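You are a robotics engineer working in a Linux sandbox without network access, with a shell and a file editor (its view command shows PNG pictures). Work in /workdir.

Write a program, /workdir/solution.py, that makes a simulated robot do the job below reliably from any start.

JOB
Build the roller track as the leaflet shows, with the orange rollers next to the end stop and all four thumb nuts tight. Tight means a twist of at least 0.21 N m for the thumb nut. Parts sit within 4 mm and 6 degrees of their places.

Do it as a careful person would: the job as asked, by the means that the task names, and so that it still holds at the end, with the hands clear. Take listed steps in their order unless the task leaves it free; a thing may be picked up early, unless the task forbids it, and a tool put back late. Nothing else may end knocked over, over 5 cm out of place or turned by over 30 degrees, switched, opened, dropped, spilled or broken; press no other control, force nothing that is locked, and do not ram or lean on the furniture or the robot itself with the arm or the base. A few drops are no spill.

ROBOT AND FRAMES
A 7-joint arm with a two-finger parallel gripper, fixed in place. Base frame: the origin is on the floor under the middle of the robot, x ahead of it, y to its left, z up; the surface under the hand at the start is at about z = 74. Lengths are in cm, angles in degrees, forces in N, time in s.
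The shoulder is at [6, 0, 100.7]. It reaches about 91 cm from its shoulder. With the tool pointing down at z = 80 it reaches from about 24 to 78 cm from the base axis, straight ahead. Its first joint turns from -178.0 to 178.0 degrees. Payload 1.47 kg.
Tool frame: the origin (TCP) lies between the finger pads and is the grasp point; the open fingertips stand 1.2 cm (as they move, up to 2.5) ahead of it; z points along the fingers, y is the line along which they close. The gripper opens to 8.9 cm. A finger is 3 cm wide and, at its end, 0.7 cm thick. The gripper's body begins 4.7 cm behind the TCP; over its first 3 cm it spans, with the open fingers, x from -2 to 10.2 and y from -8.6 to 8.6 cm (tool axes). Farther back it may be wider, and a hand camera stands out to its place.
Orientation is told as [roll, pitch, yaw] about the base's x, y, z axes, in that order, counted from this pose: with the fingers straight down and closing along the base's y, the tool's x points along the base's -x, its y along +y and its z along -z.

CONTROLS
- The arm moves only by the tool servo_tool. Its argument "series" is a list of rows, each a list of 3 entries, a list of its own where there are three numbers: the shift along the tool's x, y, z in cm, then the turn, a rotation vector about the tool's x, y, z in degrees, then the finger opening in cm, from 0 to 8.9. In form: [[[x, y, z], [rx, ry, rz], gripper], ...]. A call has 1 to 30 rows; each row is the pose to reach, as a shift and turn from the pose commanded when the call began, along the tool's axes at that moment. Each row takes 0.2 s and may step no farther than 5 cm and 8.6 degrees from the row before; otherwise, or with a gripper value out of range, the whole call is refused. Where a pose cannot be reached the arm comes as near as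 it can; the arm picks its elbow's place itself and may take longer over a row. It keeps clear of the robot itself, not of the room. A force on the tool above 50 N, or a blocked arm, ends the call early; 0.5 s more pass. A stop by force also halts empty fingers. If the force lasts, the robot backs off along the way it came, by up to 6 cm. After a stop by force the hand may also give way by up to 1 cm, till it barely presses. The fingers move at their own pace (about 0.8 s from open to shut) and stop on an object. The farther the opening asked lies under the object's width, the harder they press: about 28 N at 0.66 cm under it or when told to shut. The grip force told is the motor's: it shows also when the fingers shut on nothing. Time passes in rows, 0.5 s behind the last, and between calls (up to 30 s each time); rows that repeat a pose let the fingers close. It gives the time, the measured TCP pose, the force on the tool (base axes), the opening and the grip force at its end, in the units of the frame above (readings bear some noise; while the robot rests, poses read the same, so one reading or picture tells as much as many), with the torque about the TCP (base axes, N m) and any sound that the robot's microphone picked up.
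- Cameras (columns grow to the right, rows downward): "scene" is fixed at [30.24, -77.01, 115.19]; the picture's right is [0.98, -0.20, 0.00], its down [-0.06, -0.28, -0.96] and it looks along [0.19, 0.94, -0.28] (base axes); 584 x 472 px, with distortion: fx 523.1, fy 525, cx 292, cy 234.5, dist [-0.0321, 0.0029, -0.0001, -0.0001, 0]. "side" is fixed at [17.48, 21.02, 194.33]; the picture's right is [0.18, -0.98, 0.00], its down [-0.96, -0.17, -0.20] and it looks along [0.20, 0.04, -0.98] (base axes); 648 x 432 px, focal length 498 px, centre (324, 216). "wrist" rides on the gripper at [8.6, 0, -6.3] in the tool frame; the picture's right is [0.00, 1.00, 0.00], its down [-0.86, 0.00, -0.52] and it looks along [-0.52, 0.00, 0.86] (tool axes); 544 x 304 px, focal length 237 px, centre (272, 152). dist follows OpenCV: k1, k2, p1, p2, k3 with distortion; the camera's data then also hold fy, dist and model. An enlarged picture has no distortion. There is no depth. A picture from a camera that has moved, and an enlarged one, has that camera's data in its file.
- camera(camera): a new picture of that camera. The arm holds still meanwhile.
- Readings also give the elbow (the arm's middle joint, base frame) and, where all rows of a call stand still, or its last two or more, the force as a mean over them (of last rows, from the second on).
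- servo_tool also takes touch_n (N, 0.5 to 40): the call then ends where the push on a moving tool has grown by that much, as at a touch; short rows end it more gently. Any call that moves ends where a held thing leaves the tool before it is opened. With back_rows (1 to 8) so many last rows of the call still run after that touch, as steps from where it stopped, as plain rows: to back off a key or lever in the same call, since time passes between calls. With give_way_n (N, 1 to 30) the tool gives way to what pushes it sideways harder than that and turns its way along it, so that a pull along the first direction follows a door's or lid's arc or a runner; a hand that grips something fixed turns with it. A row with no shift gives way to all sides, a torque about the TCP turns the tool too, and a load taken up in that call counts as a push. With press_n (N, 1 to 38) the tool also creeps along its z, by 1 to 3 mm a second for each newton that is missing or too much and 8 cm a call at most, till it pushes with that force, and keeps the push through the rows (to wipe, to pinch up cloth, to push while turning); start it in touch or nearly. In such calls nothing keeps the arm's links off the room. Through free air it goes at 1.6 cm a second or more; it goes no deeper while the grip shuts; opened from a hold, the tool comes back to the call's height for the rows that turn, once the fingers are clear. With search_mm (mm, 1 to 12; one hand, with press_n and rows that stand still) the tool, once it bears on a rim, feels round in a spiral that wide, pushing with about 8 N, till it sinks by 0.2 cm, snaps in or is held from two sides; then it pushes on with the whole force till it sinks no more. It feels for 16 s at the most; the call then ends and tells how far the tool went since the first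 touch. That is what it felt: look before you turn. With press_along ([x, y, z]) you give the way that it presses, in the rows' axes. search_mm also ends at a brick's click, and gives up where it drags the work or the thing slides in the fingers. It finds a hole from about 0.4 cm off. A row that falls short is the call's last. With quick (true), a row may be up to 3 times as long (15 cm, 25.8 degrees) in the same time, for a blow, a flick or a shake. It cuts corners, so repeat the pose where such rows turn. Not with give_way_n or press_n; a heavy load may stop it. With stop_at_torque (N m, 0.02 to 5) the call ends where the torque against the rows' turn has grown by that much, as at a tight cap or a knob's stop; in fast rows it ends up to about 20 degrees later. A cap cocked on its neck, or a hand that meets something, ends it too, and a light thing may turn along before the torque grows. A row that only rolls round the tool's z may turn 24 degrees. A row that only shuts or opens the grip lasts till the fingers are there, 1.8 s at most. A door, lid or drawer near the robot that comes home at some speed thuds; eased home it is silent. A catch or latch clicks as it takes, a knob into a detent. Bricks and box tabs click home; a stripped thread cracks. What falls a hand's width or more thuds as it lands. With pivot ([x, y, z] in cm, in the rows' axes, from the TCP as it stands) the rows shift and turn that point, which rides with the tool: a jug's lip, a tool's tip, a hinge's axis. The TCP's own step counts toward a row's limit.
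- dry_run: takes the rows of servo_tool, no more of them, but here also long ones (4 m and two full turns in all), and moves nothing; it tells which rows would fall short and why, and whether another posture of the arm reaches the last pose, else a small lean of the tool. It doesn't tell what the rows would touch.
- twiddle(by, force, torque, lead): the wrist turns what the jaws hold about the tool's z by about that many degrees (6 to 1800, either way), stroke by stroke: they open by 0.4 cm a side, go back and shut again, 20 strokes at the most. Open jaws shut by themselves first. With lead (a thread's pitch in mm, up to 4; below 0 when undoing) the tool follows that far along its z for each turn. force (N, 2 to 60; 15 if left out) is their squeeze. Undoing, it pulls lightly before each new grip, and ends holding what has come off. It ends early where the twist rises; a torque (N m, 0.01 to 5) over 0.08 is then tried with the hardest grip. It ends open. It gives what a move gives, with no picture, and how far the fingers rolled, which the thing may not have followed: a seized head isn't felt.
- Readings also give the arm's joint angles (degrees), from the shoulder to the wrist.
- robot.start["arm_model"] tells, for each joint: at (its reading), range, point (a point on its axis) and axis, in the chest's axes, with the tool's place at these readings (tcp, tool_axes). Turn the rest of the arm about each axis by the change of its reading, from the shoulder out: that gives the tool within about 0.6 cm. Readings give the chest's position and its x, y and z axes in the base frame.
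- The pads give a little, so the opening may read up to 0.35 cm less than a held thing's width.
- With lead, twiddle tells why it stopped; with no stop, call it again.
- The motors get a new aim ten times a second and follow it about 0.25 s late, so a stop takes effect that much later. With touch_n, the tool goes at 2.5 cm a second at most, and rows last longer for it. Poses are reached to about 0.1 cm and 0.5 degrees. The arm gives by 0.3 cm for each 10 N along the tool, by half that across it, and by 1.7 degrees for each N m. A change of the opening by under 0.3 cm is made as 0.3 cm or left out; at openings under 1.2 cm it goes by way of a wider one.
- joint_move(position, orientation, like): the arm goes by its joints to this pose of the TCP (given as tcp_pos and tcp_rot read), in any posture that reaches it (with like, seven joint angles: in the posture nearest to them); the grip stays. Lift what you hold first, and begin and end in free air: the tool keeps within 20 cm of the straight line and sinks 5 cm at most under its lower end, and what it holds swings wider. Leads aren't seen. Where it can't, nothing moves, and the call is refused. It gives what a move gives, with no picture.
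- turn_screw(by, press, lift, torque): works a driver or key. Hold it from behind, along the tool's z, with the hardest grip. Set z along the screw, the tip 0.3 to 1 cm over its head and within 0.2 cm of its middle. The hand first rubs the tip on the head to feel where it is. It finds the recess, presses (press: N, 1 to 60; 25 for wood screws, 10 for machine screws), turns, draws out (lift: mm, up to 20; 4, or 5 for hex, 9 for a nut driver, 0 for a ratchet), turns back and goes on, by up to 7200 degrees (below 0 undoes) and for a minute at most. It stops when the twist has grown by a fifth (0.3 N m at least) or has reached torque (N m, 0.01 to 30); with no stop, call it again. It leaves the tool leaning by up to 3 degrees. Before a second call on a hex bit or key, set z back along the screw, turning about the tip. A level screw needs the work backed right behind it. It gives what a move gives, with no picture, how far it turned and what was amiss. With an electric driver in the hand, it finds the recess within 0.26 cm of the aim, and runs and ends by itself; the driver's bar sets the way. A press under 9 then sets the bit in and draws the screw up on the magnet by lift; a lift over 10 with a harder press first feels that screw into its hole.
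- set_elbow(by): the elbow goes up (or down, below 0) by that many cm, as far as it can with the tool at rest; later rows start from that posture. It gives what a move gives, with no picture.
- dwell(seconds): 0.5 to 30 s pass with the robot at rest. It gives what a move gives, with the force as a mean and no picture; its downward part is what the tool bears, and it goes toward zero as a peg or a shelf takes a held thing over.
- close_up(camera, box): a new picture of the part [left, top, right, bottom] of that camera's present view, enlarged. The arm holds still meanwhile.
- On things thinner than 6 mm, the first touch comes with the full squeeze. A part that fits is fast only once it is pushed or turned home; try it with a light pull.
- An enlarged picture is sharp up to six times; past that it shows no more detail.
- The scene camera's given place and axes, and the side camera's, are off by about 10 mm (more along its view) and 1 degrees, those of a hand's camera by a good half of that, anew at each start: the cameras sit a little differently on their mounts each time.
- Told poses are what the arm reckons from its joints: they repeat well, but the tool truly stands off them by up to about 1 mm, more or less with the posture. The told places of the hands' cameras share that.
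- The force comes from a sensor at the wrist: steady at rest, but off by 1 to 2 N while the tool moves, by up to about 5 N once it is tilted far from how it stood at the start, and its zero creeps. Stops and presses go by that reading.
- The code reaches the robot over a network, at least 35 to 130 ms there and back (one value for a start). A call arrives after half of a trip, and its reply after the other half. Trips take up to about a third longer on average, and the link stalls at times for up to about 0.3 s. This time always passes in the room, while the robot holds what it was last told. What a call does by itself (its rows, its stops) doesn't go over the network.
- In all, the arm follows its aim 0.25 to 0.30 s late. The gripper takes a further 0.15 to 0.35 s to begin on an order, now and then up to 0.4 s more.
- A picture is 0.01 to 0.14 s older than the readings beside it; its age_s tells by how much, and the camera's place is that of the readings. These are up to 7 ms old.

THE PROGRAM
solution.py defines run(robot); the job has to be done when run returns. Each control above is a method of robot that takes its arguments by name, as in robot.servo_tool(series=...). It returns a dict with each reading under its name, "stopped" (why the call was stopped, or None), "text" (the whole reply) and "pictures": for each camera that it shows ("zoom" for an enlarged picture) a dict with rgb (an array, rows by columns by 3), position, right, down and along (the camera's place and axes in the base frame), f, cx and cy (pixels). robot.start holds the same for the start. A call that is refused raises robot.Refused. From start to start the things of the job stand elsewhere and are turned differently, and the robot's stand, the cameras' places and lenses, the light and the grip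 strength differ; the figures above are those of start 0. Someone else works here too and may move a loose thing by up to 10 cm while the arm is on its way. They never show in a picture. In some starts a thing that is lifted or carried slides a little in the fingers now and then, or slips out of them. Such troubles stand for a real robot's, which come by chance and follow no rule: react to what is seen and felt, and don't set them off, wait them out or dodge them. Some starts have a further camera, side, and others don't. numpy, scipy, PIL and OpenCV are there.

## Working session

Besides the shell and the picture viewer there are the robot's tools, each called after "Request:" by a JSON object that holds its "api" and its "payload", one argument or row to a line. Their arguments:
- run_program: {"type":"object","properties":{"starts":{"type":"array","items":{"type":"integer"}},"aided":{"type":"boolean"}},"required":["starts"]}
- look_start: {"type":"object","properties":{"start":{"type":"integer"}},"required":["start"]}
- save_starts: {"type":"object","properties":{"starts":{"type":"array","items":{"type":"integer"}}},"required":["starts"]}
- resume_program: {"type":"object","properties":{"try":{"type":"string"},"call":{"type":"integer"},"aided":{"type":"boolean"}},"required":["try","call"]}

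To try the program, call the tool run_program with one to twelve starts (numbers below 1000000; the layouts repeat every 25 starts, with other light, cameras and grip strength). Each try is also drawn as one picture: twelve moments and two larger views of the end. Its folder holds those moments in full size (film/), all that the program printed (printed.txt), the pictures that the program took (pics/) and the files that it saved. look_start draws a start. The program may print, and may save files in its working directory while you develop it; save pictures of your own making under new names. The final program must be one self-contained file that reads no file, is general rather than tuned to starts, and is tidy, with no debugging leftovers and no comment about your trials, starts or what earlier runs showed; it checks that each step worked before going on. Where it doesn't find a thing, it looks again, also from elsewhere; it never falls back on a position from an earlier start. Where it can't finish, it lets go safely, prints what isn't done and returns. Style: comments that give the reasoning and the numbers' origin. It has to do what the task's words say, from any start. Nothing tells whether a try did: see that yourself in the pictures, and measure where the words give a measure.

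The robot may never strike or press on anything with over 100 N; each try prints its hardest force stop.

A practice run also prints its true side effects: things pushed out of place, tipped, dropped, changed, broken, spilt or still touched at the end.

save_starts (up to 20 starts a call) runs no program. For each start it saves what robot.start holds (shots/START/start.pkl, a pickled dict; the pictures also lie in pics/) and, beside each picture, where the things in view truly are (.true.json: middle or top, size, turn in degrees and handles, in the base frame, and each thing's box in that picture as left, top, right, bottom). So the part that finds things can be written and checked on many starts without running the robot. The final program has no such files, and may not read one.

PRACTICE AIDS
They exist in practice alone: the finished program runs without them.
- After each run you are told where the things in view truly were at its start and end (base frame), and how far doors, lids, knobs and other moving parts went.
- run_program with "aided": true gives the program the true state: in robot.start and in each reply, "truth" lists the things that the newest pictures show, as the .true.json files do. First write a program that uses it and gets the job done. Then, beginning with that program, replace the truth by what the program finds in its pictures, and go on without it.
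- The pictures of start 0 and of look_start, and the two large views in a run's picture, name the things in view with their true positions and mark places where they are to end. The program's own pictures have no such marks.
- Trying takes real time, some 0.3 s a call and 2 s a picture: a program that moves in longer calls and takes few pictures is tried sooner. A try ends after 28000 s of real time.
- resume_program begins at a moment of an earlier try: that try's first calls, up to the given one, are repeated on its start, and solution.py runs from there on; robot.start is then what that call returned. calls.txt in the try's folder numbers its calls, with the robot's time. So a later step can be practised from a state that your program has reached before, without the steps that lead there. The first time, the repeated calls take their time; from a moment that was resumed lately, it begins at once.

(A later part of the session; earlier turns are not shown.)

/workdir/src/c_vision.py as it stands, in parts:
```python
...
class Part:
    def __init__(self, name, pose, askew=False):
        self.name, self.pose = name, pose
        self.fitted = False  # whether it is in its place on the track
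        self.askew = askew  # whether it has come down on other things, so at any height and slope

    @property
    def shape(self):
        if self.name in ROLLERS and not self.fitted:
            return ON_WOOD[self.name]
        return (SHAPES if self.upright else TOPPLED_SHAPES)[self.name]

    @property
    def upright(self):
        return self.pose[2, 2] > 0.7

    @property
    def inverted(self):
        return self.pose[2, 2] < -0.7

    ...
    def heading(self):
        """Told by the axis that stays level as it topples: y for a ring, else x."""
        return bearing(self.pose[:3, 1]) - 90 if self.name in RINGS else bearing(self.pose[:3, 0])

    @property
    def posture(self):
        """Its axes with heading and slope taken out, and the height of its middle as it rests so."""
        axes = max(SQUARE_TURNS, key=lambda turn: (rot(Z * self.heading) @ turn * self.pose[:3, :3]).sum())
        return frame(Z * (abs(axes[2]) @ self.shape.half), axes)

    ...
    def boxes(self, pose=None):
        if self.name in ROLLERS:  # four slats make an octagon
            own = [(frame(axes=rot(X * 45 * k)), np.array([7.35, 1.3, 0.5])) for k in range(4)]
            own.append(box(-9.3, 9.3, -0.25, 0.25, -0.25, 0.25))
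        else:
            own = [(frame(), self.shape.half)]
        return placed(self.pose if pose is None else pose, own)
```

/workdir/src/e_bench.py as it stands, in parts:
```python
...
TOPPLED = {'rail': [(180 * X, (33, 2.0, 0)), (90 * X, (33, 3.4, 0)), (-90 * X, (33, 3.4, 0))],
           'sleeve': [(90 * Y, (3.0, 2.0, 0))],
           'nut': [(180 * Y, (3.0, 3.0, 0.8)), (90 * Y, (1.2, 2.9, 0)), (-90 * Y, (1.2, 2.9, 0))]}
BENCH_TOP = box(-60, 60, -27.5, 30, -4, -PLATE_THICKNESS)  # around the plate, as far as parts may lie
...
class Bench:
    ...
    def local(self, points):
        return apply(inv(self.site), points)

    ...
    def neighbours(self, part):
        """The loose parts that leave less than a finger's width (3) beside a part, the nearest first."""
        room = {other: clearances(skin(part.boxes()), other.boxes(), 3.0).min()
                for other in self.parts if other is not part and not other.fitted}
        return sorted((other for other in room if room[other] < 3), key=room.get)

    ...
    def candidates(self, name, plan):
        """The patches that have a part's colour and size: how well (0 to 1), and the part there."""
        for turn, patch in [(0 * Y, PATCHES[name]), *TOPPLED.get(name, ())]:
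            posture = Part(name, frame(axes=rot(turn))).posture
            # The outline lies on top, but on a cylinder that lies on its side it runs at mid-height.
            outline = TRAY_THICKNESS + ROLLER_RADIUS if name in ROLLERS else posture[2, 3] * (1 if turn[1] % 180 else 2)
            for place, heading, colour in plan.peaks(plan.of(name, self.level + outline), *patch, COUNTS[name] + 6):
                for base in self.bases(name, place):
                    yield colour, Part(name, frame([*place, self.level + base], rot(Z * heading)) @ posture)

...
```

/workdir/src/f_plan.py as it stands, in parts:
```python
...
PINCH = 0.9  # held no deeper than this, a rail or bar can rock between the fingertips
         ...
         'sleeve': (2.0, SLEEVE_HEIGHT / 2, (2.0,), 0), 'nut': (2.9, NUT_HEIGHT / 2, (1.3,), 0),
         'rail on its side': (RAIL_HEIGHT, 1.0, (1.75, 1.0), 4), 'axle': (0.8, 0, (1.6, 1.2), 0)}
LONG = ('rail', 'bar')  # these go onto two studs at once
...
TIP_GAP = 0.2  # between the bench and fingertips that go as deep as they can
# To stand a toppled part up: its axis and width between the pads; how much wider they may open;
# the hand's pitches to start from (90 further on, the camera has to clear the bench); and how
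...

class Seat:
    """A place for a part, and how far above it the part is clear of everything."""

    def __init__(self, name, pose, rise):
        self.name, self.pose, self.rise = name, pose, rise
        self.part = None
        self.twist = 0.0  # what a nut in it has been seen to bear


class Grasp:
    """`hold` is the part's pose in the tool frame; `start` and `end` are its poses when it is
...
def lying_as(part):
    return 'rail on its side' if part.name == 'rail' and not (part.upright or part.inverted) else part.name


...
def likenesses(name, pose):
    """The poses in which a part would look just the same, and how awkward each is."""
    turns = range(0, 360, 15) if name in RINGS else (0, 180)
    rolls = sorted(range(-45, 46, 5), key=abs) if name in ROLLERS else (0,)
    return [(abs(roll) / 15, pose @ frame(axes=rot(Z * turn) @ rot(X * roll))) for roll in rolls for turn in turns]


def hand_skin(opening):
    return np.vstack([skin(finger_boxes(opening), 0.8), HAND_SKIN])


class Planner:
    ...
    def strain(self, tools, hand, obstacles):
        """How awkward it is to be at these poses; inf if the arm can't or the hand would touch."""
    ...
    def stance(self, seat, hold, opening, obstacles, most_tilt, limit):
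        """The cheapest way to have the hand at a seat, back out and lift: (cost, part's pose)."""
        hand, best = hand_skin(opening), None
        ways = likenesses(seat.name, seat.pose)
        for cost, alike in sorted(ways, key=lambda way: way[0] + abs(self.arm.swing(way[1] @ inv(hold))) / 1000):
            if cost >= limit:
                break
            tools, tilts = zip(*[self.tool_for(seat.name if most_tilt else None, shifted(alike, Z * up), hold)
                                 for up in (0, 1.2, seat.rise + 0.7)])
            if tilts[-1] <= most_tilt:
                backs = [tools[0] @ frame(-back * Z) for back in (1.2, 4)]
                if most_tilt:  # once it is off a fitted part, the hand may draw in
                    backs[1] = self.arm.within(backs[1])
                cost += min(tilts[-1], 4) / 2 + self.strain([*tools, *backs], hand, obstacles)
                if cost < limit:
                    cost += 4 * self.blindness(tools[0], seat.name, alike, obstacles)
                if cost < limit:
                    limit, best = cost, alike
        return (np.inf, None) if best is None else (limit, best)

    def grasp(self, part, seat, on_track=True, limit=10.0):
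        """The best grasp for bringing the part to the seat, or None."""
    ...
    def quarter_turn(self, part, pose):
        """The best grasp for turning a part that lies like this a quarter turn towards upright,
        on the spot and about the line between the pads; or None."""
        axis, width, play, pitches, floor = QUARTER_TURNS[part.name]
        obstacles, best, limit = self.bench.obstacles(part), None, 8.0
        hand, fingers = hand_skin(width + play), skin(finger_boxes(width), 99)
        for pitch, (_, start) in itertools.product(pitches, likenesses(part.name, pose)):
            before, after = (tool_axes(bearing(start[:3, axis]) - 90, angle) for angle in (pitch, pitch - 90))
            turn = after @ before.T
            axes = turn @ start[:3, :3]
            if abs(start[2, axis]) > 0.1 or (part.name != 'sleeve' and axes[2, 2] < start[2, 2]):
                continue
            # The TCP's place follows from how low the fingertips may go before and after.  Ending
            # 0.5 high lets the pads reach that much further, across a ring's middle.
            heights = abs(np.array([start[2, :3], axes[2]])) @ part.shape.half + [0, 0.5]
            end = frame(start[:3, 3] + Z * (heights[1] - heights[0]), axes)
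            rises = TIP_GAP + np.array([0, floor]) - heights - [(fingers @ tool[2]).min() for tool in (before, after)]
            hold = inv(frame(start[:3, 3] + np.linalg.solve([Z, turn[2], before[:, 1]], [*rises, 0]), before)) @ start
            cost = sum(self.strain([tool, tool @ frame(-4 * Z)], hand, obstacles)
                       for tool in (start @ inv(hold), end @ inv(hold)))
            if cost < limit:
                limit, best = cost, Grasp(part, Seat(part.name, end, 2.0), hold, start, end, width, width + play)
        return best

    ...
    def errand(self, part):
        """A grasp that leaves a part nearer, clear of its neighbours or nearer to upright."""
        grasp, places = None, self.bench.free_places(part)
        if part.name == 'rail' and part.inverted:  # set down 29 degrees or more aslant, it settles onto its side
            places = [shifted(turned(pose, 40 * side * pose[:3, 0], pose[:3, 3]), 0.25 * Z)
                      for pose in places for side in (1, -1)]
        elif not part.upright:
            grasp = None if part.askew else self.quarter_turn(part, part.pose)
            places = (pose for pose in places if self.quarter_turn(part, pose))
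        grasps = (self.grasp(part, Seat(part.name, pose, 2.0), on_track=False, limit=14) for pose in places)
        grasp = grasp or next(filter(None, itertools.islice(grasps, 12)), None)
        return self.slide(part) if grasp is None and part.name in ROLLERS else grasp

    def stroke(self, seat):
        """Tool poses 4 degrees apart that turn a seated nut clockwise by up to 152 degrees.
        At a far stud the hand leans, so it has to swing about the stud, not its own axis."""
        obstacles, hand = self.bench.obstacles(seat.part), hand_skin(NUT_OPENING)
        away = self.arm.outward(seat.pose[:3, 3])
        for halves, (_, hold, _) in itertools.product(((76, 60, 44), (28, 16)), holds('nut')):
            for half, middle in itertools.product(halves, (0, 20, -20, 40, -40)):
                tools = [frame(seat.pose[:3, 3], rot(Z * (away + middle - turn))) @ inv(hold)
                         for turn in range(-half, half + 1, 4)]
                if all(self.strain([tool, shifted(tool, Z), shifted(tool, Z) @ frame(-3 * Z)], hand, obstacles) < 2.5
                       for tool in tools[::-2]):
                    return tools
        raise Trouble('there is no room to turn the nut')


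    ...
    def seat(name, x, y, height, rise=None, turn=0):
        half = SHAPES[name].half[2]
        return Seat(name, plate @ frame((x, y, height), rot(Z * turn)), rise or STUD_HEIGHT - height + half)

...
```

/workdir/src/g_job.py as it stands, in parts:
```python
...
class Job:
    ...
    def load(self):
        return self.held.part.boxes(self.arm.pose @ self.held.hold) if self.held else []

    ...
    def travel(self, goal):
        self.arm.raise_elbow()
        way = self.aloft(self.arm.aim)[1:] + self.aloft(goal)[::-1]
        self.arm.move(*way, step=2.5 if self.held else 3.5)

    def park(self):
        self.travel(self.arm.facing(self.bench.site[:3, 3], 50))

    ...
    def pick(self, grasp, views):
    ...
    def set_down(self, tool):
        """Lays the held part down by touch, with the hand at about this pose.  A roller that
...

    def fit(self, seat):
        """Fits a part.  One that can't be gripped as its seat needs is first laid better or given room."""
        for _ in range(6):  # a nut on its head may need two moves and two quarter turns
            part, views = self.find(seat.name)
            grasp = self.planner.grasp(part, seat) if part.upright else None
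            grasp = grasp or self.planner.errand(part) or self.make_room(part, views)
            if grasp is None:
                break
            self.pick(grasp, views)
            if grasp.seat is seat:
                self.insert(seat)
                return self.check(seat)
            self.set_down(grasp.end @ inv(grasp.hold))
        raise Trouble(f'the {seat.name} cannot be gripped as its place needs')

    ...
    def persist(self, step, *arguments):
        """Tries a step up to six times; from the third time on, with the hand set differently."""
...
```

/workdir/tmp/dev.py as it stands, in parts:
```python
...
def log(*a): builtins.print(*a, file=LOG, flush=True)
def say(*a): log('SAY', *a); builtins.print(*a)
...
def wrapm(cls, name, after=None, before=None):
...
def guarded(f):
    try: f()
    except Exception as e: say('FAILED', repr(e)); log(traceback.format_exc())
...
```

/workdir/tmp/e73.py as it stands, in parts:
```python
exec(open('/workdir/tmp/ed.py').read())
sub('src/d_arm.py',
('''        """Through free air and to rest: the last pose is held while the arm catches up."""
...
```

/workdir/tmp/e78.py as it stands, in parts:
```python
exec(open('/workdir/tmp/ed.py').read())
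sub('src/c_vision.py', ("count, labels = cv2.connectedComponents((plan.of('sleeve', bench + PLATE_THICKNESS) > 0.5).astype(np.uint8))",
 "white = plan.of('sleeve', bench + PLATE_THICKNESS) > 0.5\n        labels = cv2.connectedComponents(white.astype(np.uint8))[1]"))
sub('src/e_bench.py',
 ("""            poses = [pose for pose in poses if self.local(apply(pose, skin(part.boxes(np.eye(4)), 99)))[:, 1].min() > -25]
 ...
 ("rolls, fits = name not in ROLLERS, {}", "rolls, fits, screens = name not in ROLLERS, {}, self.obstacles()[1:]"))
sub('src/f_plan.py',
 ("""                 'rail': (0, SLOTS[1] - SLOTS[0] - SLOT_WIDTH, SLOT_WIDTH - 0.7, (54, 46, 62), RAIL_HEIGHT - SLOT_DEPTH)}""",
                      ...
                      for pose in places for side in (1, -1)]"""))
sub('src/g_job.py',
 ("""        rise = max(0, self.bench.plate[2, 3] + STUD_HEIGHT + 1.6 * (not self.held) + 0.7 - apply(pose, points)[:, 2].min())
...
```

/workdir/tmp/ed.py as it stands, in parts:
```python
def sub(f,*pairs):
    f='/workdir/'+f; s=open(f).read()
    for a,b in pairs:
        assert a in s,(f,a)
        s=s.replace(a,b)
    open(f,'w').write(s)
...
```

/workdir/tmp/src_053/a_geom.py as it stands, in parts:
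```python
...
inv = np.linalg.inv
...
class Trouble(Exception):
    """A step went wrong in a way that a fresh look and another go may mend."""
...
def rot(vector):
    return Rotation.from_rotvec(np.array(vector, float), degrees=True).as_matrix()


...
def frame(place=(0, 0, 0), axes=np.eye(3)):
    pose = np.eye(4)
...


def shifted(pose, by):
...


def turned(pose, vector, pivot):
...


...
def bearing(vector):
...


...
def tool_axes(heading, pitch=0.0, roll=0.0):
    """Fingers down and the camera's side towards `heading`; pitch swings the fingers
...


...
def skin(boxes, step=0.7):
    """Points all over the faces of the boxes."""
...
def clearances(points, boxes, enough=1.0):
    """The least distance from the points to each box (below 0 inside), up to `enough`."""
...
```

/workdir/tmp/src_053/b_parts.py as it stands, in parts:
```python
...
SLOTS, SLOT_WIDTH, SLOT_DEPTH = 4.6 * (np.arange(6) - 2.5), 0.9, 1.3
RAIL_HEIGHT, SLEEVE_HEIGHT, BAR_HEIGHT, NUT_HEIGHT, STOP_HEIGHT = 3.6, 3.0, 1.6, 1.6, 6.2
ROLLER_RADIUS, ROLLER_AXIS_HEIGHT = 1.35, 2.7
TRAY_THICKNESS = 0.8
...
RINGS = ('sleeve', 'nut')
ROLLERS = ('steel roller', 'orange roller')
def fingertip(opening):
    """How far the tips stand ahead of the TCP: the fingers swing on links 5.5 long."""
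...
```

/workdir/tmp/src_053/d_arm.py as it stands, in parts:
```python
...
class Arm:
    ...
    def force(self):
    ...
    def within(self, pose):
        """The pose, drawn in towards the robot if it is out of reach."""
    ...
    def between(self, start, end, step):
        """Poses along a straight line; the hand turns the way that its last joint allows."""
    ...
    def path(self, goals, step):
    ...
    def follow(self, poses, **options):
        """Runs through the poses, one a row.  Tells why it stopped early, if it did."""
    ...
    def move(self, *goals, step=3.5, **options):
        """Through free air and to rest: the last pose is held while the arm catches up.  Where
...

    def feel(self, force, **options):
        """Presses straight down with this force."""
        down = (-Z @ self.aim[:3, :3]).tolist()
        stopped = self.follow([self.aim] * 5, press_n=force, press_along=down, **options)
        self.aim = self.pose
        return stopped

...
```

View /workdir/tmp/g.png

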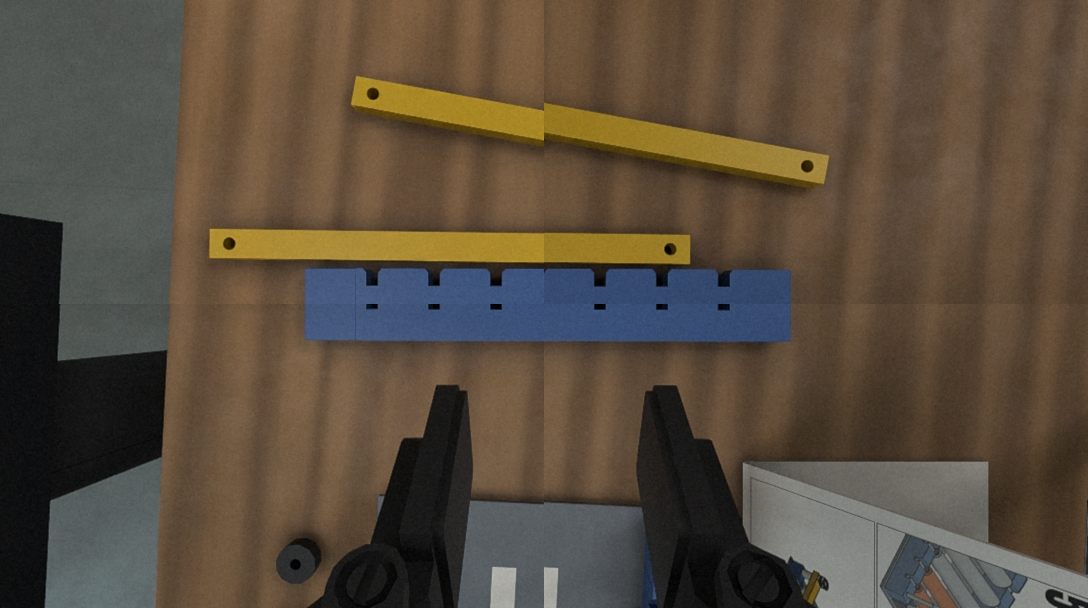

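```bash
cd /workdir && cp -r src tmp/src_055 && cat > tmp/e79.py <<'EOF'
exec(open('/workdir/tmp/ed.py').read())
sub('src/c_vision.py',
('''        """Told by the axis that stays level as it topples: y for a ring, else x."""
        return bearing(self.pose[:3, 1]) - 90 if self.name in RINGS else bearing(self.pose[:3, 0])
''', '''        """Told by the axis that stays level as it topples: y for a ring or a part on end, else x."""
        return bearing(self.pose[:3, 1]) - 90 if self.name in RINGS or self.on_end else bearing(self.pose[:3, 0])
'''),
('''    @property
    def round(self):''', '''    @property
    def on_end(self):
        return abs(self.pose[2, 0]) > 0.7

    @property
    def round(self):'''))
sub('src/e_bench.py',
("""           'sleeve': [(90 * Y, (3.0, 2.0, 0))],
""", """           'bar': [(90 * X, (33, 1.6, 0))],
           'end stop': [(90 * X, (12, 6.2, 0)), (90 * Y, (6.2, 1.6, 0))],
           'sleeve': [(90 * Y, (3.0, 2.0, 0))],
"""),
("""            outline = TRAY_THICKNESS + ROLLER_RADIUS if name in ROLLERS else posture[2, 3] * (1 if turn[1] % 180 else 2)
""", """            rolls = name in ROLLERS or (name in RINGS and turn[1] % 180)
            outline = TRAY_THICKNESS * (name in ROLLERS) + posture[2, 3] * (1 if rolls else 2)
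"""))
sub('src/f_plan.py',
("""'rail on its side': (RAIL_HEIGHT, 1.0, (1.75, 1.0), 4), 'axle': (0.8, 0, (1.6, 1.2), 0)}""",
 """'rail on its side': (RAIL_HEIGHT, 1.0, (1.75, 1.0), 4), 'bar on its side': (BAR_HEIGHT, 1.1, (1.9, PINCH), 4),
         'end stop on its side': (STOP_HEIGHT, 0.8, (1.35,), 2), 'end stop on end': (1.6, 6.0, (1.9,), 0),
         'axle': (0.8, 0, (1.6, 1.2), 0)}"""),
("""    return 'rail on its side' if part.name == 'rail' and not (part.upright or part.inverted) else part.name
""", """    if part.upright or part.inverted or part.name in RINGS + ROLLERS:
        return part.name
    return part.name + (' on end' if part.on_end else ' on its side')
"""),
("axis, width, play, pitches, floor = QUARTER_TURNS[part.name]", "axis, width, play, pitches, floors = QUARTER_TURNS[lying_as(part)]"),
("""        for pitch, (_, start) in itertools.product(pitches, likenesses(part.name, pose)):
            before, after = (tool_axes(bearing(start[:3, axis]) - 90, angle) for angle in (pitch, pitch - 90))
""", """        for pitch, side, (_, start) in itertools.product(pitches, (-90, 90), likenesses(part.name, pose)):
            before, after = (tool_axes(bearing(start[:3, axis]) + side, angle) for angle in (pitch, pitch - 90))
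"""),
("(part.name != 'sleeve' and axes[2, 2] < start[2, 2])", "(part.name in ('rail', 'nut') and axes[2, 2] < start[2, 2])"),
("TIP_GAP + np.array([0, floor]) - heights", "TIP_GAP + np.array(floors) - heights"),
("""            if cost < limit:
                limit, best = cost, Grasp(part, Seat(part.name, end, 2.0), hold, start, end, width, width + play)
""", """            if cost < limit and clearances(skin(part.boxes(end)), obstacles[1:]).min() > 0.3:
                limit, best = cost, Grasp(part, Seat(part.name, end, 2.0), hold, start, end, width, width + play)
"""),
("""        if part.name == 'rail' and part.inverted:  # set down 29 degrees or more aslant, it settles onto its side
            places = [shifted(turned(pose, 40 * side * pose[:3, 0], pose[:3, 3]), 0.25 * Z)
                      for pose in places for side in (1, -1)]
""", """        if not part.upright and lying_as(part) in TIPPING:
            places = [shifted(turned(pose, TIPPING[lying_as(part)] * side * pose[:3, 0], pose[:3, 3]), 0.25 * Z)
                      for pose in places[:6] for side in (1, -1)] + places
"""),
("itertools.islice(grasps, 12)", "itertools.islice(grasps, 16)"),
("    def stroke(self, seat):", '''    def drag(self, part):
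        """For a flat part: a tool pose with the shut fingers just over its middle, and the shift
        sideways that gives it the most room; or None."""
        obstacles, hand, side = self.bench.obstacles(part), hand_skin(0), rot(Z * part.heading)[:, 1]
        room = {way: clearances(skin(part.boxes(shifted(part.pose, way * side))), obstacles[1:], 2.0).min()
                for way in sorted(np.arange(-3, 3.1, 0.25), key=abs)}
        way, height = max(room, key=room.get), part.posture[2, 3]
        if part.name in RINGS or height > 1.1 or room[way] < room[0] + 0.4:  # a taller one would tip
            return None
        for pitch, turn in itertools.product(sorted(range(-30, 31, 5), key=abs), (0, 180)):
            axes = tool_axes(part.heading + turn, pitch)
            tip = axes @ [-1.6 * np.sign(pitch), 0, fingertip(0)]  # the lowest point
            tool = frame(part.place + Z * (height + 0.6) - tip, axes)
            if self.strain([tool, shifted(tool, way * side), shifted(tool, 3 * Z)], hand, obstacles) < 2.5:
                return tool, way * side
        return None

    def stroke(self, seat):'''))
between('src/f_plan.py', "# To stand a toppled part up:", "\n\nclass Seat:", """# Set down this far aslant, a rail on its teeth or a bar on its side settles a quarter turn further.
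TIPPING = {'rail': 40, 'bar on its side': 46}  # they balance at 29 and 36
# To stand other toppled parts up: the axis and width between the pads; how much wider they may
# open; the hand's pitches to start from (90 further on, the camera has to clear the bench); and
# how high the fingertips are before and after.  A rail has to turn about its length, so it is
# held by its middle tooth: the fingertips, 0.7 thick, just fit the slots.  The end stop is too
# long for that, so it is first stood on end; held near its top, it stays clear of the palm.
QUARTER_TURNS = {'sleeve': (1, 2.0, 1.2, (54,), (0, 0)), 'nut': (1, 2.9, 1.2, (54,), (0, 0)),
                 'rail on its side': (0, SLOTS[1] - SLOTS[0] - SLOT_WIDTH, SLOT_WIDTH - 0.7, (54, 46, 62),
                                      (0, RAIL_HEIGHT - SLOT_DEPTH)),
                 'end stop on its side': (2, STOP_HEIGHT, 1.2, (54, 46), (0, 8.5)),
                 'end stop on end': (1, 1.6, 1.2, (54, 46), (7.5, 3.0))}
""")
sub('src/g_job.py',
("""    def fit(self, seat):""", '''    def drag(self, parts):
        """Where parts lie too close for the fingers to get between them, draws one aside under
        the fingertips, which hold on it better than it does on the bench."""
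        arm = self.arm
        for part in parts:
            tool, way = self.planner.drag(part) or (None, None)
            if tool is not None:
                arm.opening = 0
                self.travel(shifted(tool, Z))
                arm.follow([shifted(tool, Z * height) for height in np.arange(0.8, -1.5, -0.2)], touch_n=4)
                arm.feel(12)
                arm.feel(12, way)
                part.pose = shifted(part.pose, way)
                return arm.move(arm.within(shifted(arm.aim, 3 * Z)), step=1.5)
        raise Trouble(f'the {parts[0].name} cannot be gripped as its place needs')

    def fit(self, seat):'''),
("""            if grasp is None:
                break
            self.pick(grasp, views)
""", """            if grasp is None:
                self.drag([part, *self.bench.neighbours(part)])
                continue
            self.pick(grasp, views)
"""),
("""            self.set_down(grasp.end @ inv(grasp.hold))
        raise Trouble(f'the {seat.name} cannot be gripped as its place needs')""", """            self.set_down(grasp.end @ inv(grasp.hold))
        raise Trouble(f'the {seat.name} still does not lie as its place needs')"""))
sub('src/d_arm.py',
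('''    def feel(self, force, **options):
        """Presses straight down with this force."""
        down = (-Z @ self.aim[:3, :3]).tolist()
        stopped = self.follow([self.aim] * 5, press_n=force, press_along=down, **options)
''', '''    def feel(self, force, shift=0.0, **options):
        """Presses straight down with this force, while the hand moves sideways by `shift`."""
        down, goal = (-Z @ self.aim[:3, :3]).tolist(), shifted(self.aim, shift)
        stopped = self.follow(self.path([goal], 0.25) + [goal] * 4, press_n=force, press_along=down, **options)
'''))
EOF
python3 tmp/e79.py; cat >> tmp/dev.py <<'EOF'
wrapm(Planner, 'drag', lambda s, r, part: log('DRAG', part.name, r and (s.bench.local(r[0][:3, 3]), r[1], r[0][2, :3])))
EOF
cat > tmp/x8.py <<EOF
def run(robot):
    job = load(robot, '/workdir/runs/055_start186/state_145.pkl')
    def go():
        job.persist(job.complete, job.bench.seats[1]); say('IN')
    guarded(go); job.park()
EOF
./mk.sh x8
```

```text
(no output)
```

Request:
{"api": "resume_program", "payload": {
  "try": "055_start186",
  "call": 145,
  "aided": true
}}

```text
start 186: the program ran to its end; ended at 398 s after 54 calls; force stops 0; side effects: none; picture: runs/056_start186/film.png
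truly, at the start (base frame, cm): slotted side rail middle [55.1, 8.0, 75.8], turned -3.0 degrees; guide bar middle [51.8, 20.1, 74.8], turned 0.0 degrees; slotted side rail middle [59.5, 14.6, 75.8], turned 6.0 degrees; guide bar middle [61.8, 29.7, 74.8], turned 173.0 degrees; steel roller middle [45.3, -45.3, 76.2], turned 0.0 degrees; steel roller middle [55.6, -48.7, 76.2], turned 0.0 degrees; steel roller middle [60.7, -50.3, 76.2], turned 0.0 degrees; steel roller middle [71.0, -53.7, 76.2], turned 0.0 degrees; brake roller middle [50.4, -47.0, 76.2], turned 0.0 degrees; brake roller middle [65.8, -52.0, 76.2], turned 0.0 degrees; spacer sleeve middle [36.4, -19.9, 75.5], turned 122.0 degrees; spacer sleeve middle [37.6, -14.7, 75.5], turned -85.0 degrees; spacer sleeve middle [60.3, -34.7, 75.5], turned 44.0 degrees; spacer sleeve middle [33.7, -38.1, 75.5], turned 56.0 degrees; end stop middle [37.3, -31.9, 77.1], turned -86.0 degrees; thumb nut middle [42.8, -2.2, 74.8], turned 21.0 degrees
truly, at the end (base frame, cm): slotted side rail middle [67.0, -14.0, 76.6], turned -90.0 degrees; guide bar middle [51.7, 20.5, 74.8], turned 2.0 degrees; slotted side rail middle [50.0, -14.0, 76.6], turned -90.0 degrees; guide bar middle [61.8, 29.7, 74.8], turned 173.0 degrees; steel roller middle [45.3, -45.3, 76.2], turned 0.0 degrees; steel roller middle [55.6, -48.7, 76.2], turned 0.0 degrees; steel roller middle [60.7, -50.3, 76.2], turned 0.0 degrees; steel roller middle [71.0, -53.7, 76.2], turned 0.0 degrees; brake roller middle [50.4, -47.0, 76.2], turned 0.0 degrees; brake roller middle [65.8, -52.0, 76.2], turned 0.0 degrees; spacer sleeve middle [36.4, -19.9, 75.5], turned 122.0 degrees; spacer sleeve middle [37.6, -14.7, 75.5], turned -85.0 degrees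; spacer sleeve middle [60.3, -34.7, 75.5], turned 44.0 degrees; spacer sleeve middle [33.7, -38.1, 75.5], turned 56.0 degrees; end stop middle [37.3, -31.9, 77.1], turned -86.0 degrees; thumb nut middle [42.8, -2.2, 74.8], turned 21.0 degrees
IN
```

```bash
cd /workdir && grep -v "NONE" runs/056_start186/log.txt | cut -c1-170 | sed 's/ J\[.*\]//' | head -48
```

```text
==== rail [ 0.  -8.5  1.8]
STATE 145
  #146 t256 servo 30  p[-27.37   0.97  25.6 ] F[-0.5, 0.0, 1.2] M[-0.1, -0.08, -0.02] w3.23 g0.1 
  #147 t257 servo 3  p[-27.37   0.97  25.6 ] F[-0.6, -0.1, 1.2] M[-0.08, -0.09, -0.04] w3.23 g0.1 
RECOGNISE 19 cpu4.0
ERRAND rail None cpu16.4
ERRAND bar None cpu2.1
DRAG rail (array([-31.37,   0.74,   4.23]), array([ 0.08, -1.75, -0.  ]), array([ 0.,  0., -1.]))
  #152 t286 servo 27  p[-31.36   0.71   5.22] F[0.3, 0.3, 0.2] M[-0.06, 0.03, 0.0] w0.0 g16.5 
  #153 t289 servo 12 {'touch_n': 4} p[-31.36   0.77   3.62] F[0.0, 0.2, 0.8] M[-0.04, 0.03, 0.01] w0.0 g16.3 stopped in row 11: the force on
  #154 t291 servo 5 {'press_n': 12} p[-31.39   0.86   3.62] F[-2.8, -0.6, 12.4] M[-0.08, 0.22, 0.0] w0.0 g15.8 
  #155 t294 servo 12 {'press_n': 12} p[-29.97   1.07   3.64] F[0.4, 3.4, 12.5] M[0.0, 0.24, -0.08] w0.0 g15.6 
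  #156 t295 servo 5  p[-29.66   0.79   5.81] F[0.4, 0.1, 0.0] M[-0.03, 0.06, -0.01] w0.0 g16.3 
  #157 t297 servo 4  p[-29.94   1.04   6.63] F[0.4, 0.1, 0.0] M[-0.03, 0.04, -0.01] w0.0 g16.9 
  #158 t303 servo 27  p[-25.6    1.04  25.48] F[-0.4, 0.1, 1.3] M[-0.12, -0.06, -0.03] w3.19 g0.0 
RECOGNISE 19 cpu3.8
ERRAND rail (np.float64(0.0), np.float64(1.0), array([-29.56,   0.78,   0.2 ]), array([-29.56,   0.78,   1.5 ])) cpu1.1
  #163 t314 servo 26  p[-34.35   0.82  16.38] F[1.4, 0.1, -1.2] M[-0.15, 0.09, -0.14] w3.89 g0.0 
  #164 t317 servo 11  p[-35.5    0.76   5.02] F[1.0, -0.1, -1.3] M[-0.13, 0.09, -0.12] w3.89 g0.1 
MEASURE rail loose [-0.04  0.    0.06] [0.   0.01 0.  ] q0.80 TRUE[ 0.04 -0.03  0.04] yaw0.0 tilt90
  #166 t319 servo 4  p[-35.16   0.8    4.64] F[1.1, 0.0, -1.4] M[-0.16, 0.11, -0.11] w3.89 g0.0 
  #167 t322 servo 12 {'touch_n': 5} p[-32.68   0.8    2.24] F[1.1, 0.0, -1.2] M[-0.14, 0.1, -0.11] w3.89 g0.0 
  #168 t323 servo 4  p[-32.69   0.79   2.23] F[1.1, 0.1, -1.3] M[-0.12, 0.0, -0.12] w3.67 g21.9 
INSPECT rail [ 0.   -0.15 -0.02] [-0.02 -0.1   0.6 ] q1.00 TRUE[ 0.04 -0.1   0.08] yaw0.0 tilt90
  #170 t330 servo 30  p[-27.5    0.73   7.08] F[-0.9, -0.1, -0.2] M[-0.22, -0.1, -0.09] w3.67 g21.8 
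  #171 t331 servo 1  p[-27.5    0.74   7.1 ] F[-0.9, 0.0, -0.3] M[-0.22, -0.1, -0.09] w3.67 g21.7 
  #172 t335 servo 15 {'touch_n': 4} p[-27.53   0.81   4.16] F[-1.2, 0.1, 3.1] M[-0.2, 0.08, -0.01] w3.67 g22.3 
  #173 t337 servo 4  p[-27.49   0.85   4.05] F[-0.6, -0.2, 1.9] M[-0.2, -0.07, -0.06] w3.93 g0.0 
  #174 t339 servo 7  p[-24.81   0.78   6.94] F[-0.8, 0.4, 1.6] M[-0.21, -0.1, -0.08] w3.93 g0.0 
  #175 t340 set_e 0 {'by': 30} p[-24.79   0.88   6.91] F[-0.8, 0.1, 1.7] M[-0.2, -0.1, -0.07] w3.93 g0.1 out of reach, approached as far a
  #176 t346 servo 30  p[-25.36   0.82  23.91] F[0.3, 0.3, 0.2] M[-0.06, 0.04, -0.01] w3.23 g0.0 
  #177 t350 servo 14  p[-25.5    0.83  26.46] F[-0.5, 0.0, 1.2] M[-0.1, -0.07, -0.04] w3.23 g0.0 
RECOGNISE 19 cpu4.8
PLAN rail at [-29.55   0.78   1.  ] p-0 tip[ 0.   0.  -0.6] r0/0 sw-16/-72 o3.2 cpu0.0
  #182 t356 set_e 0 {'by': 30} p[-25.5    0.83  26.46] F[-0.5, 0.0, 1.2] M[-0.1, -0.07, -0.03] w3.23 g0.1 out of reach, approached as far
  #183 t362 servo 27  p[-29.5    0.78   6.87] F[0.5, 0.2, 0.1] M[-0.03, 0.07, 0.01] w3.23 g0.1 
MEASURE rail loose [-0.03  0.04  0.  ] [ 0.    0.   -0.01] q0.94 TRUE[ 0.04 -0.02  0.04] yaw1.0 tilt0
  #185 t363 servo 4  p[-29.63   0.85   6.43] F[0.5, 0.3, 0.1] M[-0.03, 0.06, 0.0] w3.23 g0.0 
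  #186 t366 servo 12 {'touch_n': 5} p[-29.55   0.77   2.89] F[0.4, 0.4, 0.0] M[-0.06, 0.06, 0.01] w3.23 g0.0 
  #187 t368 servo 4  p[-29.55   0.77   2.9 ] F[0.6, 0.6, 0.1] M[-0.06, -0.13, 0.04] w1.99 g21.9 
INSPECT rail [0.06 0.01 0.14] [0.03 0.14 0.04] q1.00 TRUE[ 0.08 -0.02  0.1 ] yaw1.0 tilt0
  #189 t375 servo 29  p[ 0.   -8.46 14.25] F[0.5, 0.3, -1.7] M[-0.05, 0.07, 0.0] w1.99 g22.0 
TRACK  [-0.04  0.09  0.  ] [ 0.    0.   -0.03] q0.97 max0.11 cpu0.1
INSPECT rail [-0.01 -0.02 -0.  ] [0.03 0.12 0.13] q1.00 TRUE[-0.02  0.    0.11] yaw-90.0 tilt1
  #192 t376 servo 4  p[ 0.02 -8.46 14.11] F[0.7, 0.2, -1.7] M[-0.03, 0.09, 0.0] w1.99 g21.7 
  #193 t383 servo 30 {'touch_n': 5} p[-0.01 -8.56  8.19] F[0.6, 0.2, -1.7] M[-0.04, 0.08, 0.01] w1.99 g21.6 
  #194 t389 servo 26 {'touch_n': 5} p[-0.06 -8.54  3.7 ] F[0.6, 0.1, -1.7] M[-0.01, 0.09, 0.0] w1.99 g22.1 stopped in row 25: the force on 
INSPECT rail [-0.01 -0.02 -0.  ] [-0.03  0.07  0.08] q0.98 TRUE[ 0.02 -0.06  0.14] yaw-90.0 tilt0
```

```bash
cd /workdir; ls; wc -l src/*.py; cat mk.sh; cat tmp/x8.py; cat tmp/dev.py
```

```text
mk.sh
pics
runs
shots
solution.py
src
start0
tmp
  128 src/a_geom.py
  199 src/b_parts.py
  331 src/c_vision.py
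  197 src/d_arm.py
  250 src/e_bench.py
  292 src/f_plan.py
  472 src/g_job.py
    4 src/z_main.py
 1873 total
#!/bin/bash
# usage: mk.sh [experiment]  - builds solution.py, with the harness if an experiment is named
cd /workdir
if [ -n "$1" ]; then cat src/[a-y]_*.py tmp/dev.py tmp/$1.py > solution.py; else cat src/[a-z]_*.py > solution.py; fi
python3 -m py_compile solution.py && rm -rf __pycache__
def run(robot):
    job = load(robot, '/workdir/runs/055_start186/state_145.pkl')
    def go():
        job.persist(job.complete, job.bench.seats[1]); say('IN')
    guarded(go); job.park()

# ================= development harness
import pickle, time, os, traceback
np.set_printoptions(suppress=True, precision=2, linewidth=200)
NAMES={'slotted side rail':'rail','guide bar':'bar','steel roller':'steel roller','brake roller':'orange roller','spacer sleeve':'sleeve','end stop':'end stop','thumb nut':'nut'}
import builtins
LOG = open('log.txt', 'w')
def log(*a): builtins.print(*a, file=LOG, flush=True)
def say(*a): log('SAY', *a); builtins.print(*a)
def print(*a): say(f'[{SPY[0].n+BASE[0]}]', *a)
class Spy:
    def __init__(s, robot):
        s.r = robot; s.start = robot.start; s.Refused = robot.Refused; s.n = 0; s.truth = None; s.job = None; s.t = 0
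    def __getattr__(s, k):
        f = getattr(s.r, k)
        def call(**kw):
            r = f(**kw); s.n += 1
            if r.get('truth') is not None: s.truth = r['truth']
            if 'tcp_pos' in r:
                s.t = r['time_s']
                P = s.job.bench.plate if s.job else None
                p = np.array(r['tcp_pos']) if P is None else apply(inv(P), r['tcp_pos'])
                o = {a: b for a, b in kw.items() if a not in ('series','position','orientation','like','press_along')}
                extra = [l.split('; the commanded')[0] for l in r['text'].split('\n') if not l.startswith('joints allow') and l.split(':')[0] not in ('time_s','mean force','tcp_pos','tcp_rot','force','moment','gripper_width','grip_force','joint angles','elbow','chest position','chest axes')]
                log(f"  #{s.n+BASE[0]} t{s.t:.0f} {k[:5]} {len(kw.get('series', []))} {o or ''} p{p} F{r['force']} M{r['moment']} w{r['gripper_width']} g{r['grip_force']} J{np.round(r['joint angles']).astype(int).tolist()}", '|'.join(extra)[:260])
                if 'heard' in r['text']: say(f'[{s.n+BASE[0]}]', [l for l in extra if 'heard' in l])
            return r
        return call
def pv(pose): return f'{pose[:3,3]} {rotvec(pose[:3,:3])}'
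def overlay(tag, shape, pose, view):
    im = view.rgb.astype(np.uint8).copy()
    im = cv2.resize(im, None, fx=1.5, fy=1.5)
    for p in view.edges(shape, pose, [])[1]: cv2.circle(im, tuple(((p + 0.5) * 1.5).astype(int)), 1, (0, 255, 0), -1)
    cv2.imwrite(f'ov_{SPY[0].n+BASE[0]:04d}_{tag}.jpg', im[..., ::-1])
def wrapm(cls, name, after=None, before=None):
    f = getattr(cls, name)
    def g(self, *a, **k):
        if before: before(self, *a, **k)
        t = time.process_time()
        r = f(self, *a, **k)
        CPU[0] = time.process_time() - t
        if after: after(self, r, *a, **k)
        return r
    setattr(cls, name, g)
SPY = [None]; LAST = [None]; CPU = [0]; BASE = [0]
wrapm(Arm, 'close_up', lambda s, r, *a: LAST.__setitem__(0, r))
def true_of(name, place):
    T = [t for t in (SPY[0].truth or []) if NAMES.get(t['name']) == name]
    if not T: return ''
    t = min(T, key=lambda t: norm(np.array(t['centre']) - place))
    return f"TRUE{np.array(t['centre']) - place} yaw{t['yaw']} tilt{t['tilt']}" if norm(np.array(t['centre']) - place) < 3 or name != 'nut' else ''
def _insp(s, r):
    g = s.held; d = inv(g.hold) @ r[0] @ g.bias
    log('INSPECT', g.part.name, pv(d), f'q{r[1]:.2f}', true_of(g.part.name, (LAST[0].tool @ g.hold)[:3,3]))
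    overlay('hand', SHAPES[g.part.name], LAST[0].tool @ r[0], LAST[0])
wrapm(Job, 'sight_in_hand', _insp)
def _meas(s, r, part, views, rise=0, **k):
    if len(views) == 1:
        log('MEASURE', part.name, 'fitted' if part.fitted else 'loose', pv(inv(part.pose) @ r[0]), f'q{r[1]:.2f}', true_of(part.name, part.place))
        overlay('seat' if part.fitted else 'hover', part.shape, r[0], views[0])
wrapm(Bench, 'measure', _meas)
wrapm(Bench, 'recognise', lambda s, r, v: log('RECOGNISE', len(s.parts), f'cpu{CPU[0]:.1f}'))
wrapm(Job, 'lower', lambda s, r, seat, lowest: log('LOWER', f'h{s.height():.2f}', (inv(s.held.end) @ s.arm.pose @ s.held.hold)[:2,3]))
def _plan(s, g, part, *a, **k):
    if g is None: log('PLAN', part.name, 'NONE', f'cpu{CPU[0]:.1f}'); return
    t = inv(g.hold); a = s.arm
    log(f"PLAN {part.name} at {s.bench.local(part.place)} p{np.degrees(np.arcsin(t[2,0])):.0f} tip{apply(t,[0,0,2.5])} r{np.degrees(np.arcsin(np.clip(g.start[2,1],-1,1))):.0f}/{np.degrees(np.arcsin(np.clip(g.end[2,1],-1,1))):.0f} sw{a.swing(g.start@t):.0f}/{a.swing(g.end@t):.0f} o{g.opening} cpu{CPU[0]:.1f}")
wrapm(Planner, 'grasp', _plan)
wrapm(Planner, 'errand', lambda s, g, part: log('ERRAND', part.name, g and (g.start[2,2].round(1), g.end[2,2].round(1), s.bench.local(g.start[:3,3]), s.bench.local(g.end[:3,3])), f'cpu{CPU[0]:.1f}'))
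wrapm(Planner, 'stroke', lambda s, r, seat: log('STROKE', 4*(len(r)-1), f'p{np.degrees(np.arcsin(r[0][2,0])):.0f} sw{s.arm.swing(r[0]):.0f} cpu{CPU[0]:.1f}'))
def _complete(s, seat):
    log('====', seat.name, s.bench.local(seat.pose[:3,3])); save(s)
wrapm(Job, 'complete', None, _complete)
def save(job):
    r = job.arm.robot
    st = {k: v for k, v in r.start.items() if k != 'truth'}
    b = job.bench
    d = dict(leaflet=b.leaflet, site=b.site, start=st, arm={k: v for k, v in job.arm.__dict__.items() if k != 'robot'}, plate=b.plate, level=b.level, grooves=b.grooves,
             parts=[{k: v for k, v in p.__dict__.items() if k != 'shape'} for p in b.parts])
    pickle.dump(d, open(f'state_{r.n + BASE[0]}.pkl', 'wb')); log('STATE', r.n + BASE[0])
def load(robot, path):
    d = pickle.load(open(path, 'rb')); BASE[0] = int(path.split('_')[-1][:-4])
    spy = Spy(robot); spy.start = d['start']; job = Job(spy); spy.job = job; SPY[0] = spy
    job.arm.__dict__.update(d['arm']); b = job.bench; b.plate, b.level = d['plate'], d['level']
    b.grooves = d['grooves'] if 'grooves' in d else [shifted(t[0], Z*1.75) for t in d['tray']]
    for p in d['parts']:
        b.parts.append(Part(p['name'], p['pose'])); b.parts[-1].__dict__.update(p)
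    b.site = d.get('site', b.plate); b.leaflet = d.get('leaflet', b.site @ frame((0, 19, -0.8))); job.seats = b.seats = leaflet_steps(b.plate)
    for seat in job.seats:
        for p in b.parts:
            if p.fitted and p.name == seat.name and norm(p.place - seat.pose[:3,3]) < 1.2: seat.part = p
    return job
def guarded(f):
    try: f()
    except Exception as e: say('FAILED', repr(e)); log(traceback.format_exc())
def fresh(robot):
    spy = Spy(robot); job = Job(spy); spy.job = job; SPY[0] = spy
    return job
wrapm(Job, 'hook', lambda s, r, seat, tilt: (log('HOOK', tilt, f'h{s.height():.2f}'),))
def _fallen0(s, name, place, views): pickle.dump((name, place, [v.__dict__ for v in views], [p.__dict__ for p in s.parts], s.plate, s.site, s.leaflet, s.grooves, s.level, SPY[0].truth), open(f'fallen_{SPY[0].n+BASE[0]}.pkl', 'wb'))
def _fallen(s, r, name, place, views):
    p = s.parts[-1]
    if p.askew:
        say('FALLEN', name, pv(inv(s.site) @ p.pose), true_of(name, p.place), f'cpu{CPU[0]:.0f}')
        for k, v in enumerate(views): overlay(f'fallen{k}', p.shape, p.pose, v)
    else: say('FALLEN none', f'cpu{CPU[0]:.0f}', [(s.local(t['centre']), t['yaw'], t['tilt']) for t in SPY[0].truth or [] if NAMES.get(t['name']) == name and all(norm(np.array(t['centre']) - p.place) > 0.7 for p in s.parts)])
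wrapm(Bench, 'recognise_fallen', _fallen, _fallen0)
def _tight(s, r, seat, least): log('TIGHT', s.bench.local(seat.pose[:3,3]), round(seat.twist, 2))
wrapm(Job, 'pull_tight', _tight)

_refine = refine
LASTFIT = [None]
def refine(shape, pose, views, leeway, *a, **k):
    r = _refine(shape, pose, views, leeway, *a, **k); LASTFIT[0] = shape, r, views
    return r
def _track(s, r, views, screens=(), anywhere=False):
    shape, (pose, q), _ = LASTFIT[0]; P = s.plate
    log('TRACK', 'wide' * anywhere, pv(inv(P) @ pose), f'q{q:.2f} max{min(r[1], 99):.2f} cpu{CPU[0]:.1f}')
    if r[1] > 0.25: overlay('track', shape, pose, views[0])
wrapm(Bench, 'see_track', _track)
wrapm(Bench, 'move_track', lambda s, r, pose: log('MOVED'))
wrapm(Bench, 'locate_leaflet', lambda s, r, v: log('LEAFLET', pv(inv(s.site) @ s.leaflet), LASTFIT[0][1][1]))
_check = Job.check
def check(s, seat):
    part = seat.part
    try: return _check(s, seat)
    finally:
        shape, (pose, q), views = LASTFIT[0]
        log('MEASURE', part.name, 'fitted', pv(inv(part.pose) @ pose), f'q{q:.2f}', len(views), true_of(part.name, part.place))
        overlay('seat', shape, pose, views[0])
Job.check = check
def _slide(s, g, part):
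    if g is None: log('SLIDE NONE', f'cpu{CPU[0]:.1f}'); return
    _plan(s, g, part); log('SLIDE', g.width, round(gap(g.start, g.end)[0], 1))
wrapm(Planner, 'slide', _slide)
wrapm(Planner, 'drag', lambda s, r, part: log('DRAG', part.name, r and (s.bench.local(r[0][:3, 3]), r[1], r[0][2, :3])))
```

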